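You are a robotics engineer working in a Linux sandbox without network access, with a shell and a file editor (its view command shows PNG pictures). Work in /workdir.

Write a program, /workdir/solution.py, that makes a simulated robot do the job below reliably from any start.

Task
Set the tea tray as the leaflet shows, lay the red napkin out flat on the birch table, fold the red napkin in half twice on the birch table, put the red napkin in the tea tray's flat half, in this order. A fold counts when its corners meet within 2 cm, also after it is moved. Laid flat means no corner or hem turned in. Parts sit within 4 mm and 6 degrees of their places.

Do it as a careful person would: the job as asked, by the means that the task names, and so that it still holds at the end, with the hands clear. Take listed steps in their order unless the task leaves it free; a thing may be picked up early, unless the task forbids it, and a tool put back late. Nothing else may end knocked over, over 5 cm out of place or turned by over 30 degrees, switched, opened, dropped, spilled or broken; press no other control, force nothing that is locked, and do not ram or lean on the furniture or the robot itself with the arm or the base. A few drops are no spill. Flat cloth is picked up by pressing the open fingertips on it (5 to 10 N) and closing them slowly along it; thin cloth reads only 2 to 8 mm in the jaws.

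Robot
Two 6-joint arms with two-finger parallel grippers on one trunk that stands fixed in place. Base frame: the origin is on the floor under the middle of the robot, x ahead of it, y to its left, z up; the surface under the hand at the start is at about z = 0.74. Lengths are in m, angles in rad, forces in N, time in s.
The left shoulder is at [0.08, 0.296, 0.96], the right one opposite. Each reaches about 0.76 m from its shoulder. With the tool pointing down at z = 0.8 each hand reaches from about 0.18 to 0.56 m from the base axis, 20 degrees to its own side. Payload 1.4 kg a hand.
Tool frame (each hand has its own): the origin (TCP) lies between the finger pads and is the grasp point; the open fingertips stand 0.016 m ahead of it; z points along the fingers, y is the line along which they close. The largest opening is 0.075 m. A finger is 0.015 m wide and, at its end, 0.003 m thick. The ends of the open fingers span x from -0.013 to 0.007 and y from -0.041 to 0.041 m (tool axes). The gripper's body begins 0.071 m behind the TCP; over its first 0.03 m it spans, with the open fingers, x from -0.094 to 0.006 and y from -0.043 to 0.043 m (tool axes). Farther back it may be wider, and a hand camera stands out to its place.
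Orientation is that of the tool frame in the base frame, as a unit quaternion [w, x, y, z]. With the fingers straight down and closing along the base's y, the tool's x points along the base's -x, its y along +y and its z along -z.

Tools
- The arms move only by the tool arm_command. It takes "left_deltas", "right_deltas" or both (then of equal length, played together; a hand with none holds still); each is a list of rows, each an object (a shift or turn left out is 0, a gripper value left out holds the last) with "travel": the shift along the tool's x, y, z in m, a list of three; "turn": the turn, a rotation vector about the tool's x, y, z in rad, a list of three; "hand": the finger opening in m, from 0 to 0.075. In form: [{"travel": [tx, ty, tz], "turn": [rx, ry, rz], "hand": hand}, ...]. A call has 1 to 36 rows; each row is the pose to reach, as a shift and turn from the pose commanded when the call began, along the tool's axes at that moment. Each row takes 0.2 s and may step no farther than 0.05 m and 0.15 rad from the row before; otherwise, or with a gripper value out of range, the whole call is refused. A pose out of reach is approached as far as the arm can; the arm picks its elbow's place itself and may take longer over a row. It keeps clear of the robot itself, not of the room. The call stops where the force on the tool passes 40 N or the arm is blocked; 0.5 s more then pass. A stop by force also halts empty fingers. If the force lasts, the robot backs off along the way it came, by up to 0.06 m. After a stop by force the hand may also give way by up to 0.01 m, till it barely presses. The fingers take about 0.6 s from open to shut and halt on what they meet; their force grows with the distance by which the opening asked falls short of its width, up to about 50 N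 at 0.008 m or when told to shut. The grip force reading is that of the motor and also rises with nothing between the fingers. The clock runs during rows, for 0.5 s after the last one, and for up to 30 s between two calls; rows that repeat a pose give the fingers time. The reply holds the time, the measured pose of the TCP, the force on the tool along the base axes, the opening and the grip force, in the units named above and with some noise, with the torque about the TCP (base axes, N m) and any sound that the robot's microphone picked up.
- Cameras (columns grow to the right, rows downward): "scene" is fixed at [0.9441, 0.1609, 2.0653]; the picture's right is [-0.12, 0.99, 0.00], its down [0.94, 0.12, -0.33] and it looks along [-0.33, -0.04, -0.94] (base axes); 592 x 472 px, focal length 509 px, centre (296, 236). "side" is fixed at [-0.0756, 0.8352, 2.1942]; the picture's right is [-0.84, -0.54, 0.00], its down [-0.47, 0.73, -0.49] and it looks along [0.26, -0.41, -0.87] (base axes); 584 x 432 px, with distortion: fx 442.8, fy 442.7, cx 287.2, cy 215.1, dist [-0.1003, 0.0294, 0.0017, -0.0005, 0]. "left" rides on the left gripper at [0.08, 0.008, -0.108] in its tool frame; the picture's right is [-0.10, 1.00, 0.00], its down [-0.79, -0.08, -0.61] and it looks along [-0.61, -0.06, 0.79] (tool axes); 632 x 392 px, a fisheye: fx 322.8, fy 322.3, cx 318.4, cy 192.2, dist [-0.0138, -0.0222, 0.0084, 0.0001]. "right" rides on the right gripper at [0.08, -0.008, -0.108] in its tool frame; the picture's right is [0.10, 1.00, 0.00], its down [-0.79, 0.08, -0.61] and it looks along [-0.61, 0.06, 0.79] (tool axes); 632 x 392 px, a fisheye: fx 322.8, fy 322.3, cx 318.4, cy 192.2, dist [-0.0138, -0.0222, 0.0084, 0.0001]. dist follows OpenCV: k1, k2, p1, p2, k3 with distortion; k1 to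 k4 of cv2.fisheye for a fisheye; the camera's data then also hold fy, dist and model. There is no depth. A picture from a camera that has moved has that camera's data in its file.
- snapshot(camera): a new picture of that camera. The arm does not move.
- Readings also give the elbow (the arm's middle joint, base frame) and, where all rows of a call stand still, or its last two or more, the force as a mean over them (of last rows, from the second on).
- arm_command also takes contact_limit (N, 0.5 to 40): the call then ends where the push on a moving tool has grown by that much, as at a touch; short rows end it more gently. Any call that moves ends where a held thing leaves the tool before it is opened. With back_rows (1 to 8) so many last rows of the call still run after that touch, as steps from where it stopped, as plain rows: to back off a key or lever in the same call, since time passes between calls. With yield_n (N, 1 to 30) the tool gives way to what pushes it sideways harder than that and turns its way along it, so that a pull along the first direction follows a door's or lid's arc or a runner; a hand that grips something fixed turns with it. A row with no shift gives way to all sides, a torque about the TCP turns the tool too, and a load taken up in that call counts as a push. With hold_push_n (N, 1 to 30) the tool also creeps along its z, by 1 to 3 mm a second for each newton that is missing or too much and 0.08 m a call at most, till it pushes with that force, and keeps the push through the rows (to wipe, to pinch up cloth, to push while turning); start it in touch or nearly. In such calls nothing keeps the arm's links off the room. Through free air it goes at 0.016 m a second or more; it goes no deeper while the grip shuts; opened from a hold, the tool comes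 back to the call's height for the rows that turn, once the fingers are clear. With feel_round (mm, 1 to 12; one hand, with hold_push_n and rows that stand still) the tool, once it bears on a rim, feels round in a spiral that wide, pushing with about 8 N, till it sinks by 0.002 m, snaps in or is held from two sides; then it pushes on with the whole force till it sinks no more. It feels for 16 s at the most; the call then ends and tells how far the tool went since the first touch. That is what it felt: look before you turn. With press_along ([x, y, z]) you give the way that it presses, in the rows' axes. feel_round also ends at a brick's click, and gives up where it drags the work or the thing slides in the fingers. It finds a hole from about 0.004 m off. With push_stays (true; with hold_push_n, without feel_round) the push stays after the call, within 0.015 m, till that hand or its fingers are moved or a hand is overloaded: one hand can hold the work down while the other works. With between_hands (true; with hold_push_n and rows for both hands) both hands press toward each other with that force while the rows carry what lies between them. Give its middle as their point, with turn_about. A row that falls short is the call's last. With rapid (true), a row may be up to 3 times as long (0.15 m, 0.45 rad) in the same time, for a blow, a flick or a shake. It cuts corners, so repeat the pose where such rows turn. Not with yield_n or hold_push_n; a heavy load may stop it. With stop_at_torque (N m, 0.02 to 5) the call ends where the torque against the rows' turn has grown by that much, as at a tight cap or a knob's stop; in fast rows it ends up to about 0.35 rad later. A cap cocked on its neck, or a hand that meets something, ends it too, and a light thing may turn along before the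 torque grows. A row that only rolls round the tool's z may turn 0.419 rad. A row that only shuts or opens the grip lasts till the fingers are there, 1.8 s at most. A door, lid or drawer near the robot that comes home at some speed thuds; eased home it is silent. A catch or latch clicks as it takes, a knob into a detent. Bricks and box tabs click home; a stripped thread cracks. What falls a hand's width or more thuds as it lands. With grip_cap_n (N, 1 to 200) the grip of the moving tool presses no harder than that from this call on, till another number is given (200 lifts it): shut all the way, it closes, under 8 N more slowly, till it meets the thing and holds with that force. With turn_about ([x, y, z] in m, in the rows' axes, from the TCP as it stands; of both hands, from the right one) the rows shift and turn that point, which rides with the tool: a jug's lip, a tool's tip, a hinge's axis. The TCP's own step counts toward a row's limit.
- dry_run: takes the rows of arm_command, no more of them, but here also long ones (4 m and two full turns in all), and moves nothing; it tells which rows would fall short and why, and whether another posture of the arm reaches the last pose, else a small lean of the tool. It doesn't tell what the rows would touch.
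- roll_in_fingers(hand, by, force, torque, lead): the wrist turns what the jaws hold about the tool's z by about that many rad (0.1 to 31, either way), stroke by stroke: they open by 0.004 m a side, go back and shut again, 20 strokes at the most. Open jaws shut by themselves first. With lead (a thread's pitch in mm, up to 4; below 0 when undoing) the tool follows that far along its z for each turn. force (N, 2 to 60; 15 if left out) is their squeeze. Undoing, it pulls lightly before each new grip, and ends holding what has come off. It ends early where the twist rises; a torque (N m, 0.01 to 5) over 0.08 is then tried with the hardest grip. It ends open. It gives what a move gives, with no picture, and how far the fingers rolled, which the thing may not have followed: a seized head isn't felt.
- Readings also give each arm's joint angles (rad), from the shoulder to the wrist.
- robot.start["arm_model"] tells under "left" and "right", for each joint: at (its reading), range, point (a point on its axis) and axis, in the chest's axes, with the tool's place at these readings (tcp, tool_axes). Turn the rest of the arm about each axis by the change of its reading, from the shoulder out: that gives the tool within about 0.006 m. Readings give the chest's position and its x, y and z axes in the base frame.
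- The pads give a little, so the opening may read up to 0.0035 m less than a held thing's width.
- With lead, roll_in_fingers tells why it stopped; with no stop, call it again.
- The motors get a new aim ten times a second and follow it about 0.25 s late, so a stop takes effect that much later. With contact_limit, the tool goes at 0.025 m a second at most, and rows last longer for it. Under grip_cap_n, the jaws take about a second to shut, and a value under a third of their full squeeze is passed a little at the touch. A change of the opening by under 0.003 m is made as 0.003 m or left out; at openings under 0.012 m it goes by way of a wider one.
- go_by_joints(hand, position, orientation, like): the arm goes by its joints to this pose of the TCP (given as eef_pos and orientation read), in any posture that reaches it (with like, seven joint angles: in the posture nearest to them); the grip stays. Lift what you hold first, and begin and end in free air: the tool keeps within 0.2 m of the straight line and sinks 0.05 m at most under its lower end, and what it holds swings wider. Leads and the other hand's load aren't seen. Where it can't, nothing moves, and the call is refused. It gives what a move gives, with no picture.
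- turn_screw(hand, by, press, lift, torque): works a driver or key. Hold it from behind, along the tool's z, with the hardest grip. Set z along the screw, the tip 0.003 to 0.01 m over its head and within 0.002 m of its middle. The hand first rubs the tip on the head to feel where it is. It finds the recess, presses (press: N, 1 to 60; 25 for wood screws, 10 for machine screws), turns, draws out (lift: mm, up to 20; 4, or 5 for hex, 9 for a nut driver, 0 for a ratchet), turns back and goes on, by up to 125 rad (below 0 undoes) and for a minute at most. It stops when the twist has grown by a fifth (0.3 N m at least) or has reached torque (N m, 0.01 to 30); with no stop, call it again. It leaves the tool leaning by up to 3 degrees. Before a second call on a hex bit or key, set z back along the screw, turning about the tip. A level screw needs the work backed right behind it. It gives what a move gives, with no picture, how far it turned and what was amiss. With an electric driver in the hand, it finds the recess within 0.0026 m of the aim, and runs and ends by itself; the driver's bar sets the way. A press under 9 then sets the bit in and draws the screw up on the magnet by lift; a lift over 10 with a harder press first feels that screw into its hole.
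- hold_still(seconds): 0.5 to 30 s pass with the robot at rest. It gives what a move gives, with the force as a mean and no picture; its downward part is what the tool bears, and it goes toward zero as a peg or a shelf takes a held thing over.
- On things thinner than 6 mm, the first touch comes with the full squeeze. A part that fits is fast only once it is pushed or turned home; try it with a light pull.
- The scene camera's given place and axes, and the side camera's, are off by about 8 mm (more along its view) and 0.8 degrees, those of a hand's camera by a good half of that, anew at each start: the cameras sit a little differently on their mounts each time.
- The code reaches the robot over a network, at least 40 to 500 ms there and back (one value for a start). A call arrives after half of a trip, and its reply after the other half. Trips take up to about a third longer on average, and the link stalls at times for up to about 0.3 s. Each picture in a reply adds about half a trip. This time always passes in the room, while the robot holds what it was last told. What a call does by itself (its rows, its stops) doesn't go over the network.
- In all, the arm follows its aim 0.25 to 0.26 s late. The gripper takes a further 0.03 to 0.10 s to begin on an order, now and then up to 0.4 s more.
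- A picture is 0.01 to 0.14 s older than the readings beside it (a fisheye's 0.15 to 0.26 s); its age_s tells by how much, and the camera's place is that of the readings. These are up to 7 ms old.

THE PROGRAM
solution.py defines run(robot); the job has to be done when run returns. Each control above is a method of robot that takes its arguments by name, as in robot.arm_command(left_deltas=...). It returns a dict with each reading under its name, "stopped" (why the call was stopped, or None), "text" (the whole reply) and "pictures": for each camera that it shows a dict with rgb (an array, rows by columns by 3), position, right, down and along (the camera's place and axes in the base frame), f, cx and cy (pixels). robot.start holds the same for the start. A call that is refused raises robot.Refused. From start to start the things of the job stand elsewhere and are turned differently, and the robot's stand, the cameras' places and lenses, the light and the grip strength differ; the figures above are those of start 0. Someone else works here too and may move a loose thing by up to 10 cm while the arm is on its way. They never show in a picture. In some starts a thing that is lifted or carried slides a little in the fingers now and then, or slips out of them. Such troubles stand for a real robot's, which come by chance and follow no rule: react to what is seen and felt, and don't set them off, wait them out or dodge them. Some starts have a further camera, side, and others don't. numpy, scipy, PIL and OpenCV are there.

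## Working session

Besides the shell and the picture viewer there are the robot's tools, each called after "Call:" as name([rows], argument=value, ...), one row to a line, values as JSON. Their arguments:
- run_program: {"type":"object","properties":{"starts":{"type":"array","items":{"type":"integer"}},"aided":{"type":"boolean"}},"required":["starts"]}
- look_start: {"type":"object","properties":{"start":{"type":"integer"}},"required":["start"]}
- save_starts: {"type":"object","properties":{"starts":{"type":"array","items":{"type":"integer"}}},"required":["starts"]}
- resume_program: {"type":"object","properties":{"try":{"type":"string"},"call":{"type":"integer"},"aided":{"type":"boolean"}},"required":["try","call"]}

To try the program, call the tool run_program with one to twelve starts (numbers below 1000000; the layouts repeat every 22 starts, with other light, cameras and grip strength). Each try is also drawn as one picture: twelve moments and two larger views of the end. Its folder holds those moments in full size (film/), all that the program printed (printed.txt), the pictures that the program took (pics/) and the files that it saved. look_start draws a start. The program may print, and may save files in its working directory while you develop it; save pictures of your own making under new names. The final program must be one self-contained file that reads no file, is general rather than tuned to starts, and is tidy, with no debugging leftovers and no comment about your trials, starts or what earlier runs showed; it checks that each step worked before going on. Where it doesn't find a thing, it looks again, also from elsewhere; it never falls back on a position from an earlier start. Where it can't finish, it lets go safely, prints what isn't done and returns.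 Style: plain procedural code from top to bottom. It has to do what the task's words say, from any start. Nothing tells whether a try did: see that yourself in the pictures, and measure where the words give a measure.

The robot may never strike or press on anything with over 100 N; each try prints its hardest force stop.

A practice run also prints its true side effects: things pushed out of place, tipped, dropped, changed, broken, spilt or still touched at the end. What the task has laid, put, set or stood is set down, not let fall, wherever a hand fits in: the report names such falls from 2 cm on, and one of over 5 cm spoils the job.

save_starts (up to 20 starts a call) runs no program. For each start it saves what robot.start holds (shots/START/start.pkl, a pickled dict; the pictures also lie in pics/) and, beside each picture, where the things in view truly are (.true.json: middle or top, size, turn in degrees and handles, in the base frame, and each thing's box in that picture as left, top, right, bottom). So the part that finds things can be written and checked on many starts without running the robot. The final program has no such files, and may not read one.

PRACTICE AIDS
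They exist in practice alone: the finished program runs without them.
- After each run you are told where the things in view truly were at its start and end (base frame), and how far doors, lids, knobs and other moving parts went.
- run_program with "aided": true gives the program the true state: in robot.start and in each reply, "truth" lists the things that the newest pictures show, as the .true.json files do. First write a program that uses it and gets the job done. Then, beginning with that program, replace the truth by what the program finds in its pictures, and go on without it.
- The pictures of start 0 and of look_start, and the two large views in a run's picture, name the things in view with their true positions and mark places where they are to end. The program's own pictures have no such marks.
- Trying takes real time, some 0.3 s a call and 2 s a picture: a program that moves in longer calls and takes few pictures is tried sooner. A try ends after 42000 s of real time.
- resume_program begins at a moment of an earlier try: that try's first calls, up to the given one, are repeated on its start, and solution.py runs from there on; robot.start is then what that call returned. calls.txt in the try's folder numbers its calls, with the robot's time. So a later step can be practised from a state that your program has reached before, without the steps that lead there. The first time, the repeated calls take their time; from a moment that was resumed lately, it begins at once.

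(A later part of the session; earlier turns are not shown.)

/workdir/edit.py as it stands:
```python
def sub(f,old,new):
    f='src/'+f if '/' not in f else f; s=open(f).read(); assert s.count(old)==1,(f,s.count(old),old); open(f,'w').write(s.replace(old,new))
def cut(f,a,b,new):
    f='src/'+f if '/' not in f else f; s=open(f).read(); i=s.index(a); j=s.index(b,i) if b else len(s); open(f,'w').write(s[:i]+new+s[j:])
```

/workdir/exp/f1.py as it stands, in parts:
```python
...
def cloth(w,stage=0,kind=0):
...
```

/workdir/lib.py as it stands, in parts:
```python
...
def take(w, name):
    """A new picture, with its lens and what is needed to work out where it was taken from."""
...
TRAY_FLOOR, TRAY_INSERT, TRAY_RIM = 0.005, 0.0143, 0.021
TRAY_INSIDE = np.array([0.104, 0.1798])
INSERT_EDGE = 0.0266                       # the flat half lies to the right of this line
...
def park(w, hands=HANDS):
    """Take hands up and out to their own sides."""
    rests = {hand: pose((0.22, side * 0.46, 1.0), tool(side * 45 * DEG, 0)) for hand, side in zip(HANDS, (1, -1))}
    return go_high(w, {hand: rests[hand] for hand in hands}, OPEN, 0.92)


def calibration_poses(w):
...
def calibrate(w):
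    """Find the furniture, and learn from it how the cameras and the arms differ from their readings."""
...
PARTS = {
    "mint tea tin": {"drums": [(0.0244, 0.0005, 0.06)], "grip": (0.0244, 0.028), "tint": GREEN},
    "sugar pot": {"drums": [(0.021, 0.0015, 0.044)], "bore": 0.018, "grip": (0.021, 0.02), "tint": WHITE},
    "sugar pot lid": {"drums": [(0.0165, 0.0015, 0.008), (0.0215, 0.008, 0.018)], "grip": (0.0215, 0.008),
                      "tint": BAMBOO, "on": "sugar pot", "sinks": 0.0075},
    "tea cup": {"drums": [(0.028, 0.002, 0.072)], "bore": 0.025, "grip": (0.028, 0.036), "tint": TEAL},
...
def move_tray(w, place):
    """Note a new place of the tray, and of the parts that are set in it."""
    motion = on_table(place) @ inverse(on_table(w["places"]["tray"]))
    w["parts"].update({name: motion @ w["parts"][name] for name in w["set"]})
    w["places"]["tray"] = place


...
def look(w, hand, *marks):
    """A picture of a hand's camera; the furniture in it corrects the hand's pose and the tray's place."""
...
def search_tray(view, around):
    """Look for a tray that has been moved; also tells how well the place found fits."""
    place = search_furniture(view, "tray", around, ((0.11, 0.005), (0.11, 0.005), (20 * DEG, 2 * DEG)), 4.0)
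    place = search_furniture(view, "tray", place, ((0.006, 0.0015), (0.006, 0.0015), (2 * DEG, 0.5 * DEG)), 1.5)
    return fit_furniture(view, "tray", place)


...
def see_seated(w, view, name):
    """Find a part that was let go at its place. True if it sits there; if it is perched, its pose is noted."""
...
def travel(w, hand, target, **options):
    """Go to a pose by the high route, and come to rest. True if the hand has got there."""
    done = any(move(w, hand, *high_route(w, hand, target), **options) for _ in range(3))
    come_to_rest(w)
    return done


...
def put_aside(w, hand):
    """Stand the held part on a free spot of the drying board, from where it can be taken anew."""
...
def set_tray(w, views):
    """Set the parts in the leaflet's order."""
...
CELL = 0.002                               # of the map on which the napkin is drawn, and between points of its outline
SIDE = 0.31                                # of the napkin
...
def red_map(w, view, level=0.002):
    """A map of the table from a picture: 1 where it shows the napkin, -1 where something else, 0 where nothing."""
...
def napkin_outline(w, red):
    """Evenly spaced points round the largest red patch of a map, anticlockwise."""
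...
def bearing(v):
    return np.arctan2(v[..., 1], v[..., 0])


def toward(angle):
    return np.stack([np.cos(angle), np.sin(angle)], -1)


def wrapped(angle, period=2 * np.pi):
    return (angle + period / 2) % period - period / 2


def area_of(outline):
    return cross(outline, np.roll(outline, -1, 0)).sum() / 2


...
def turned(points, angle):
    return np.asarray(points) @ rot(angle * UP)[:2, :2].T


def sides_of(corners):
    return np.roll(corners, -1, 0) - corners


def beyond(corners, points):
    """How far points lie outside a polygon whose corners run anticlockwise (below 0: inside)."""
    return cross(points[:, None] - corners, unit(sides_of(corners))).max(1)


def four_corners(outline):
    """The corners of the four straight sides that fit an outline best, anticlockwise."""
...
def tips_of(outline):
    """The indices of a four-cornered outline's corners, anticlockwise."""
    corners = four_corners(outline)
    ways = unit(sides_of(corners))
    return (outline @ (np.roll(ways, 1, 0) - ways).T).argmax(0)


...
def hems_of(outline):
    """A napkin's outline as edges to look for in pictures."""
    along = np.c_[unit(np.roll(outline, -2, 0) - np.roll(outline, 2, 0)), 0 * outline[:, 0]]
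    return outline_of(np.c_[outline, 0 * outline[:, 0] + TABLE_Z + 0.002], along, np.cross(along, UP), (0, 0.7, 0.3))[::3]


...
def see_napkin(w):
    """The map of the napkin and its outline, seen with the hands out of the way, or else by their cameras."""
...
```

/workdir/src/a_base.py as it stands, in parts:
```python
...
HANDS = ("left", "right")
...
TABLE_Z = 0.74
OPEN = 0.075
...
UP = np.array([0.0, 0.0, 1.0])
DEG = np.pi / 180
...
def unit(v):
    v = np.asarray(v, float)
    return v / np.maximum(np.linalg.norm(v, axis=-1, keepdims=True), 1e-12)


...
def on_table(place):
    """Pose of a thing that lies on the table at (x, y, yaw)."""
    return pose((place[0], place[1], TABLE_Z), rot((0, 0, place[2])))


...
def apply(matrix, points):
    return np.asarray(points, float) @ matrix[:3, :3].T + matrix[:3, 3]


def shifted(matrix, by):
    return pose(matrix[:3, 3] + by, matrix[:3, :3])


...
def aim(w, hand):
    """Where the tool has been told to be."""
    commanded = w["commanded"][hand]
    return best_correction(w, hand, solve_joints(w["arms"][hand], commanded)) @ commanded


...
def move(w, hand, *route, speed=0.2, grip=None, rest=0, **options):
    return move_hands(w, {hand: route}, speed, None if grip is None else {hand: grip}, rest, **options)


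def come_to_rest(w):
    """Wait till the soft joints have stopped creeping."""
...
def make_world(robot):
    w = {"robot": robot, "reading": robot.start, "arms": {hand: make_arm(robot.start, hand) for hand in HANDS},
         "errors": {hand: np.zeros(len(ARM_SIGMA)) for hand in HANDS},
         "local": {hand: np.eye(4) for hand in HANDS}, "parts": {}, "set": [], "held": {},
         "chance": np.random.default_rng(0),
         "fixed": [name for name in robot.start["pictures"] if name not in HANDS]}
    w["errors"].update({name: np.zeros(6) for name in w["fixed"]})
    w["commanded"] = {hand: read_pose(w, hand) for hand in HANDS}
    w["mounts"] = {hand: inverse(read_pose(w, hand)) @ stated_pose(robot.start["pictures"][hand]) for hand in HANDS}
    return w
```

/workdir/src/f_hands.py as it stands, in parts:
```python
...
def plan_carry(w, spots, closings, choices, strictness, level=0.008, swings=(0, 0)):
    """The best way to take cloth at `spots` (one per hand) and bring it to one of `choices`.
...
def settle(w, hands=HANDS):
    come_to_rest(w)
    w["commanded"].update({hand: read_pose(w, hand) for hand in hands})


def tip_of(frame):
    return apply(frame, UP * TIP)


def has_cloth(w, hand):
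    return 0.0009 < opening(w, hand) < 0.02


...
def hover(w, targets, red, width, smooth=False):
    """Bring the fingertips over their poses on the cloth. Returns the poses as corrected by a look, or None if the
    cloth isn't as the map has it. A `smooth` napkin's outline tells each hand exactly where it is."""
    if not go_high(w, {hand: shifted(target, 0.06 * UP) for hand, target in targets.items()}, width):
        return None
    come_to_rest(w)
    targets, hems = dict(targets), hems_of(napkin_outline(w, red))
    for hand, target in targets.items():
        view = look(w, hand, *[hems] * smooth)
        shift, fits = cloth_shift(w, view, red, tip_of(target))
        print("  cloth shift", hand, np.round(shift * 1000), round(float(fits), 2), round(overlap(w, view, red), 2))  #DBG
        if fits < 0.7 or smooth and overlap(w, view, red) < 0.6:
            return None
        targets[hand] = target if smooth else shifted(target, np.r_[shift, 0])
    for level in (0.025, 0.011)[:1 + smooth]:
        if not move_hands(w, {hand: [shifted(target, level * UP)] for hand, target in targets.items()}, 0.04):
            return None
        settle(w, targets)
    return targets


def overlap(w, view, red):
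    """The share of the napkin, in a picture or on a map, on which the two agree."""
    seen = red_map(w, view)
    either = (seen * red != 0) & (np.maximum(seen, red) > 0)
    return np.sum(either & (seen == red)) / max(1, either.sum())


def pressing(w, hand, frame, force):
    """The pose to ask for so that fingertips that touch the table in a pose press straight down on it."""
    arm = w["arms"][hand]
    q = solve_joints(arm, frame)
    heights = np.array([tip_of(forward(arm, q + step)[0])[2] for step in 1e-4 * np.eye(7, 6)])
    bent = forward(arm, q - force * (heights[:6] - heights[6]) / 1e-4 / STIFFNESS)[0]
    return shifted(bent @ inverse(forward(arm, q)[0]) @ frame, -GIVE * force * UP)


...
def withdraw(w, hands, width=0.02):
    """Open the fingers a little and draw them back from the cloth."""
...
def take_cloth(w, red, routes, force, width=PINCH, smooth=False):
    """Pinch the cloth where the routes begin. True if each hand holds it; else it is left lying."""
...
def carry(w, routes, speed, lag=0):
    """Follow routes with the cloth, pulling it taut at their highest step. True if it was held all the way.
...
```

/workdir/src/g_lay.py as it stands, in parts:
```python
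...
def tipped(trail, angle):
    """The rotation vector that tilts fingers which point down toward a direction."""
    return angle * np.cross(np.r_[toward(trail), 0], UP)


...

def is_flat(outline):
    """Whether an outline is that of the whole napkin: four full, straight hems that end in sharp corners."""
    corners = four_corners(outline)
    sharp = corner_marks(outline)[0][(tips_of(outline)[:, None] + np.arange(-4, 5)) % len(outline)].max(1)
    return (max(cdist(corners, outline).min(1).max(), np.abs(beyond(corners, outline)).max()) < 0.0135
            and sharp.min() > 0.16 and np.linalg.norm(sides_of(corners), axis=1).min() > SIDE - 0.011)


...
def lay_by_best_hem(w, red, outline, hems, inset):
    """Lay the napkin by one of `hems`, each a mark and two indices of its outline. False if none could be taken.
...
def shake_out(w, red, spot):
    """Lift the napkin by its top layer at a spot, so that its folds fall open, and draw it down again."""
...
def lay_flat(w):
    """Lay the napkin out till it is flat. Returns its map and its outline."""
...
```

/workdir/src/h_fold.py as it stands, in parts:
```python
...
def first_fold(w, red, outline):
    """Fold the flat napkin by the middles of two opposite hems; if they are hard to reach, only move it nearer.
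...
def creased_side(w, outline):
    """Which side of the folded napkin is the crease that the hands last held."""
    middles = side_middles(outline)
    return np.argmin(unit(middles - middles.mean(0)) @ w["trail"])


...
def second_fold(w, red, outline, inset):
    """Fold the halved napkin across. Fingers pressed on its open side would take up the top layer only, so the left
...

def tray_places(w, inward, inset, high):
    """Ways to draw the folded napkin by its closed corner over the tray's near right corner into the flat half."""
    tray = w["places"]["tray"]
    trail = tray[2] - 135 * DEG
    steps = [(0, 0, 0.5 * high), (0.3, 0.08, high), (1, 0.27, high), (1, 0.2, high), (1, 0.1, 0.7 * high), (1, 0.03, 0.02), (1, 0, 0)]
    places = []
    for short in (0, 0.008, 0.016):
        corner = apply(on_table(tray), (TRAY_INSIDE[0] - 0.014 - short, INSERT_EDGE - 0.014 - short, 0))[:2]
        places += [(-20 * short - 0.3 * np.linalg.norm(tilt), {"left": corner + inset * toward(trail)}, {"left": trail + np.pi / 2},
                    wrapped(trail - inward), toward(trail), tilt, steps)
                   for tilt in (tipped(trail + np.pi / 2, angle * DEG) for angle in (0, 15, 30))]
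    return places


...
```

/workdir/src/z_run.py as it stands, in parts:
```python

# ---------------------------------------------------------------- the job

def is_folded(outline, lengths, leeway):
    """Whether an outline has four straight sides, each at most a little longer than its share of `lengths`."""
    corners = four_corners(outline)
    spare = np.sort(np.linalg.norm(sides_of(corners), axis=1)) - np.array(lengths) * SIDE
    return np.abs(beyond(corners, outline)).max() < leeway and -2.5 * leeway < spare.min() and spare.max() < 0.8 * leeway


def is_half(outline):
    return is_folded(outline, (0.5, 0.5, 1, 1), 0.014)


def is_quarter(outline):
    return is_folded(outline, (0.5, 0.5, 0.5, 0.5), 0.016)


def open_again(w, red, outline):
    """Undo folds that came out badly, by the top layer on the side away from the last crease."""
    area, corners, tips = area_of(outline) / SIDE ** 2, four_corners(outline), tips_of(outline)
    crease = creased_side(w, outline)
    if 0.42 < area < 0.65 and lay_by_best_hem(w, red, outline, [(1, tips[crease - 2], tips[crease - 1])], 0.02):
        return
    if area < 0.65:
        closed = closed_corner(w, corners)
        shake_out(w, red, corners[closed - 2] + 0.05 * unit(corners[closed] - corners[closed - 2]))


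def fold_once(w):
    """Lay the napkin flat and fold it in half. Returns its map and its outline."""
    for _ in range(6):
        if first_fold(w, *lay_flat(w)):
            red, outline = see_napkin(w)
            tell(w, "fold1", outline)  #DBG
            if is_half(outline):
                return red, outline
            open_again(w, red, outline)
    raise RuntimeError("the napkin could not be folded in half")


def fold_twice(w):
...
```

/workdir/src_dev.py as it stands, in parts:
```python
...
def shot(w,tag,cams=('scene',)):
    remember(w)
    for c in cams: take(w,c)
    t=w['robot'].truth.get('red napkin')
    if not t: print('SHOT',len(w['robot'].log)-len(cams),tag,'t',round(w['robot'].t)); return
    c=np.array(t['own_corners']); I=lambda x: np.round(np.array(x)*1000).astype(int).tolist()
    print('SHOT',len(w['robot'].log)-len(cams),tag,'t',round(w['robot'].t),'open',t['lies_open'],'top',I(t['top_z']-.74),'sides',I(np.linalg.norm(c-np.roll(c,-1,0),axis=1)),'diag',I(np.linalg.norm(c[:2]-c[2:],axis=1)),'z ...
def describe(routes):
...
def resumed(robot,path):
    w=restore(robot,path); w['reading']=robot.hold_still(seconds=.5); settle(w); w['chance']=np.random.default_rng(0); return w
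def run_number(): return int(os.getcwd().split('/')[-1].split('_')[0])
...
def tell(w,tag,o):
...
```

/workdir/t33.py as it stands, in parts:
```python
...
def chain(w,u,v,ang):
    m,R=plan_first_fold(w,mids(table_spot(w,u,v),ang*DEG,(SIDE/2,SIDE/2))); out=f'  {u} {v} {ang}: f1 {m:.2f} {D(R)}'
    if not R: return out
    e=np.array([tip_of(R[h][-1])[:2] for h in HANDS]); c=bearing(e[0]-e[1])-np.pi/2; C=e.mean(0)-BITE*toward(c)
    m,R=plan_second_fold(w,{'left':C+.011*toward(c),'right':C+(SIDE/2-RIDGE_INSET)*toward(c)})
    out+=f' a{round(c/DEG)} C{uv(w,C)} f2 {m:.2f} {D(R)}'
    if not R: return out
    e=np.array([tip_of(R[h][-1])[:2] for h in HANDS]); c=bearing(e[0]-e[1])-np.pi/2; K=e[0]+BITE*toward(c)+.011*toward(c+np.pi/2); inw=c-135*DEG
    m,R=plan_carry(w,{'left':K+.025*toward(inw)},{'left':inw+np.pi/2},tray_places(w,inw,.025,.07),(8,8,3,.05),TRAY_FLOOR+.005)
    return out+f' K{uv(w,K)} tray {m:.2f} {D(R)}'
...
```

```bash
cd /workdir && cp -r src src_bak14 && python3 - <<'E'
from edit import *
# hover: scene camera tells whether the napkin has been moved
sub('f_hands.py','''        print("  cloth shift", hand, np.round(shift * 1000), round(float(fits), 2), round(overlap(w, view, red), 2))  #DBG
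        if fits < 0.7 or smooth and overlap(w, view, red) < 0.6:
            return None
''','''        print("  cloth shift", hand, np.round(shift * 1000), round(float(fits), 2))  #DBG
        if fits < 0.7:
            return None
''')
sub('f_hands.py','''    come_to_rest(w)
    targets, hems = dict(targets), hems_of(napkin_outline(w, red))
''','''    come_to_rest(w)
    if smooth and has_moved(w, red):
        return None
    targets, hems = dict(targets), hems_of(napkin_outline(w, red))
''')
cut('f_hands.py','def overlap(w, view, red):','def pressing(','''def has_moved(w, red):
    """Whether the napkin now shows where a map has none of it."""
    fresh = (red_map(w, take(w, w["fixed"][0])) > 0) & (cv2.dilate(red, np.ones((7, 7), np.uint8)) < 0)
    print("  fresh red", fresh.sum() * CELL ** 2 * 1e4)  #DBG
    return fresh.sum() * CELL ** 2 > 0.0008


''')
cut('h_fold.py','def tray_places(',None,'''CORNER_INSET = 0.025                       # the folded napkin is taken this far from its closed corner
INTO_TRAY = [(0, 0, 0.035), (0.3, 0.08, 0.07), (1, 0.27, 0.07), (1, 0.2, 0.07), (1, 0.1, 0.05), (1, 0.03, 0.02), (1, 0, 0)]


def tray_places(w, inward):
    """Ways to draw the folded napkin by its closed corner over the tray's near right corner into the flat half."""
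    tray = w["places"]["tray"]
    trail, places = tray[2] - 135 * DEG, []
    for margin in (0.024, 0.031, 0.038):
        corner = apply(on_table(tray), (TRAY_INSIDE[0] - margin, INSERT_EDGE - margin, 0))[:2]
        for tilt in np.array([0, 15, 30]) * DEG:
            places.append((-20 * margin - 0.3 * tilt, {"left": corner + CORNER_INSET * toward(trail)},
                           {"left": trail + np.pi / 2}, wrapped(trail - inward), toward(trail),
                           tipped(trail + np.pi / 2, tilt), INTO_TRAY))
    return places


def closed_corner(w, corners):
    """Which corner of the twice folded napkin is the middle of the cloth."""
    return np.argmin(unit(corners - corners.mean(0)) @ turned(w["trail"], np.pi / 4))


def plan_to_tray(w, corner, inward):
    return plan_carry(w, {"left": corner + CORNER_INSET * toward(inward)}, {"left": inward + np.pi / 2},
                      tray_places(w, inward), (8, 8, 3, 0.05), TRAY_FLOOR + 0.005)


def draw_into_tray(w, red, outline):
    """Squeeze the folded napkin's closed corner, which holds all four layers, and draw it into the tray."""
    corners = four_corners(outline)
    closed = closed_corner(w, corners)
    mark, routes = plan_to_tray(w, corners[closed], bearing(corners[closed - 2] - corners[closed]))
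    print("  to tray", round(mark, 2), routes and describe(routes))  #DBG
    if routes and take_cloth(w, red, routes, 5, OPEN, True):
        shot(w, "taken", ["left"])  #DBG
        carry(w, routes, 0.08)
        shot(w, "laid", ["left"])  #DBG
        withdraw(w, ["left"], 0.035)
''')
sub('a_base.py','''"parts": {}, "set": [], "held": {},
         "chance": np.random.default_rng(0),
''','''"parts": {}, "set": [], "held": {}, "steps done": 0,
''')
open('src/z_run.py','w').write('''

# ---------------------------------------------------------------- the job

STEPS = ("set the tea tray", "lay the napkin flat", "fold it in half", "fold it in half again", "put it in the tray")


def is_folded(outline, lengths, leeway):
    """Whether an outline has four straight sides, each at most a little longer than its share of `lengths`."""
    corners = four_corners(outline)
    spare = np.sort(np.linalg.norm(sides_of(corners), axis=1)) - np.array(lengths) * SIDE
    return np.abs(beyond(corners, outline)).max() < leeway and -2.5 * leeway < spare.min() and spare.max() < 1.2 * leeway


def is_half(outline):
    return is_folded(outline, (0.5, 0.5, 1, 1), 0.017)


def is_quarter(outline):
    return is_folded(outline, (0.5, 0.5, 0.5, 0.5), 0.022)


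def is_in_tray(w, outline):
    ahead, aside = turned(outline - w["places"]["tray"][:2], -w["places"]["tray"][2]).T
    return max(np.abs(ahead).max() - TRAY_INSIDE[0], aside.max() - INSERT_EDGE, -aside.min() - TRAY_INSIDE[1]) < 0.012


def open_again(w, red, outline):
    """Undo folds that came out badly, by the top layer on the side away from the last crease."""
    area, corners, tips = area_of(outline) / SIDE ** 2, four_corners(outline), tips_of(outline)
    crease = creased_side(w, outline)
    if 0.42 < area < 0.65 and lay_by_best_hem(w, red, outline, [(1, tips[crease - 2], tips[crease - 1])], 0.02):
        return
    if area < 0.65:
        closed = closed_corner(w, corners)
        shake_out(w, red, corners[closed - 2] + 0.05 * unit(corners[closed] - corners[closed - 2]))


def fold_once(w):
    """Lay the napkin flat and fold it in half. Returns its map and its outline."""
    for _ in range(5):
        w["steps done"] = 1
        red, outline = lay_flat(w)
        w["steps done"] = 2
        if first_fold(w, red, outline):
            red, outline = see_napkin(w)
            tell(w, "fold1", outline)  #DBG
            if is_half(outline):
                w["steps done"] = 3
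                return red, outline
            raise RuntimeError("bad first fold")  #DBG
            open_again(w, red, outline)
    raise RuntimeError("the napkin could not be folded in half")


def fold_twice(w):
    """Lay the napkin flat and fold it in half twice."""
    for _ in range(3):
        (red, outline), inset = fold_once(w), 0.011
        for _ in range(4):
            thickness = second_fold(w, red, outline, inset)
            red, outline = see_napkin(w)
            tell(w, "fold2", outline)  #DBG
            if not is_half(outline):
                break
            if thickness is not None:
                inset += -0.003 if thickness > 0.0009 else 0.004
        if is_quarter(outline):
            w["steps done"] = 4
            return
        raise RuntimeError("bad second fold")  #DBG
        open_again(w, red, outline)
    raise RuntimeError("the napkin could not be folded a second time")


def check_tray(w):
    """Look at the tray again, and at the uppermost parts in it."""
    place, share = search_tray(take(w, w["fixed"][0]), w["places"]["tray"])
    print("  tray", place - w["places"]["tray"], share)  #DBG
    if share > 0.5 and np.linalg.norm(place - w["places"]["tray"]) > 0.015:
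        move_tray(w, place)
    covered = [part.get("on") for part in PARTS.values()]
    doubtful = [name for name in PARTS if name not in covered]
    for target in calibration_poses(w)["left"][4:]:
        if doubtful and travel(w, "left", target):
            view, parts = look(w, "left"), w["parts"]
            doubtful = [name for name in doubtful if not see_seated(dict(w, parts=dict(parts)), view, name)]
    park(w)
    if doubtful:
        print("Not done: the " + " and the ".join(doubtful) + " no longer seem to sit right in the tray.")


def put_in_tray(w):
    red, outline = see_napkin(w)
    for _ in range(4):
        draw_into_tray(w, red, outline)
        red, outline = see_napkin(w)
        tell(w, "tray", outline)  #DBG
        if not is_folded(outline, (0.5, 0.5, 0.5, 0.5), 0.035):
            raise RuntimeError("the napkin came unfolded on its way to the tray")
        if is_in_tray(w, outline):
            return
    raise RuntimeError("the napkin could not be brought into the tray's flat half")


def empty_hands(w):
    """Set down whatever the hands hold, and take them out of the way."""
    settle(w)
    for hand in HANDS:
        if hand in w["held"]:
            put_aside(w, hand)
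        elif has_cloth(w, hand):
            here = aim(w, hand)
            move(w, hand, shifted(here, (TABLE_Z + 0.02 - tip_of(here)[2]) * UP), speed=0.05, contact_limit=8)
            withdraw(w, [hand])
    park(w)


def run(robot):
    w = make_world(robot)
    try:
        set_tray(w, calibrate(w))
        fold_twice(w)
        check_tray(w)
        put_in_tray(w)
    except Exception as trouble:
        traceback.print_exc(file=sys.stdout)  #DBG
        print(f"Stopped: {trouble}. Not done: {', '.join(STEPS[w['steps done']:])}.")
        try:
            empty_hands(w)
        except robot.Refused as refusal:
            print(f"The hands could not be taken out of the way: {refusal}")
''')
sub('g_lay.py','''def is_flat(outline):
    """Whether an outline is that of the whole napkin: four full, straight hems that end in sharp corners."""
''','''def is_flat(outline, curled=False):
    """Whether an outline is that of the whole napkin: four full, straight hems that end in sharp corners, or in
    `curled` ones, which stand up a little and so look blunt."""
''')
sub('g_lay.py','''    return (max(cdist(corners, outline).min(1).max(), np.abs(beyond(corners, outline)).max()) < 0.0135
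            and sharp.min() > 0.16 and''','''    return (max(cdist(corners, outline).min(1).max(), np.abs(beyond(corners, outline)).max()) < 0.0135 + 0.002 * curled
            and (curled or sharp.min() > 0.16) and''')
sub('g_lay.py','''is_flat(outline):
            return red''','''is_flat(outline, done.count("dip") > 2):
            return red''')
sub('./t33.py',"m,R=plan_carry(w,{'left':K+.025*toward(inw)},{'left':inw+np.pi/2},tray_places(w,inw,.025,.07),(8,8,3,.05),TRAY_FLOOR+.005)","m,R=plan_to_tray(w,K,inw)")
E
sed -i "s/; w\['chance'\]=np.random.default_rng(0); return w/; return w/" src_dev.py; ./build.py && python3 t33.py 0,1 "[(.17,-.28,0)]"
```

```text
0 [0.63 0.17]
  0.17 -0.28 0: f1 1.92 {l:[(-90,10),(-150,36)],r:[(90,10),(65,31)]} a-61 C(21, -24) f2 0.81 {l:[(-61,40),(-73,42)],r:[(-241,30),(90,41)]} K(17, -15) tray 0.33 {l:[(-136,10),(-116,30)]} 7
1 [0.73 0.12]
  0.17 -0.28 0: f1 2.49 {l:[(-90,30),(-132,39)],r:[(90,10),(12,34)]} a-61 C(10, -13) f2 0.76 {l:[(-61,40),(-90,41)],r:[(-241,40),(90,31)]} K(15, -12) tray 0.37 {l:[(45,10),(45,40)]} 4
```

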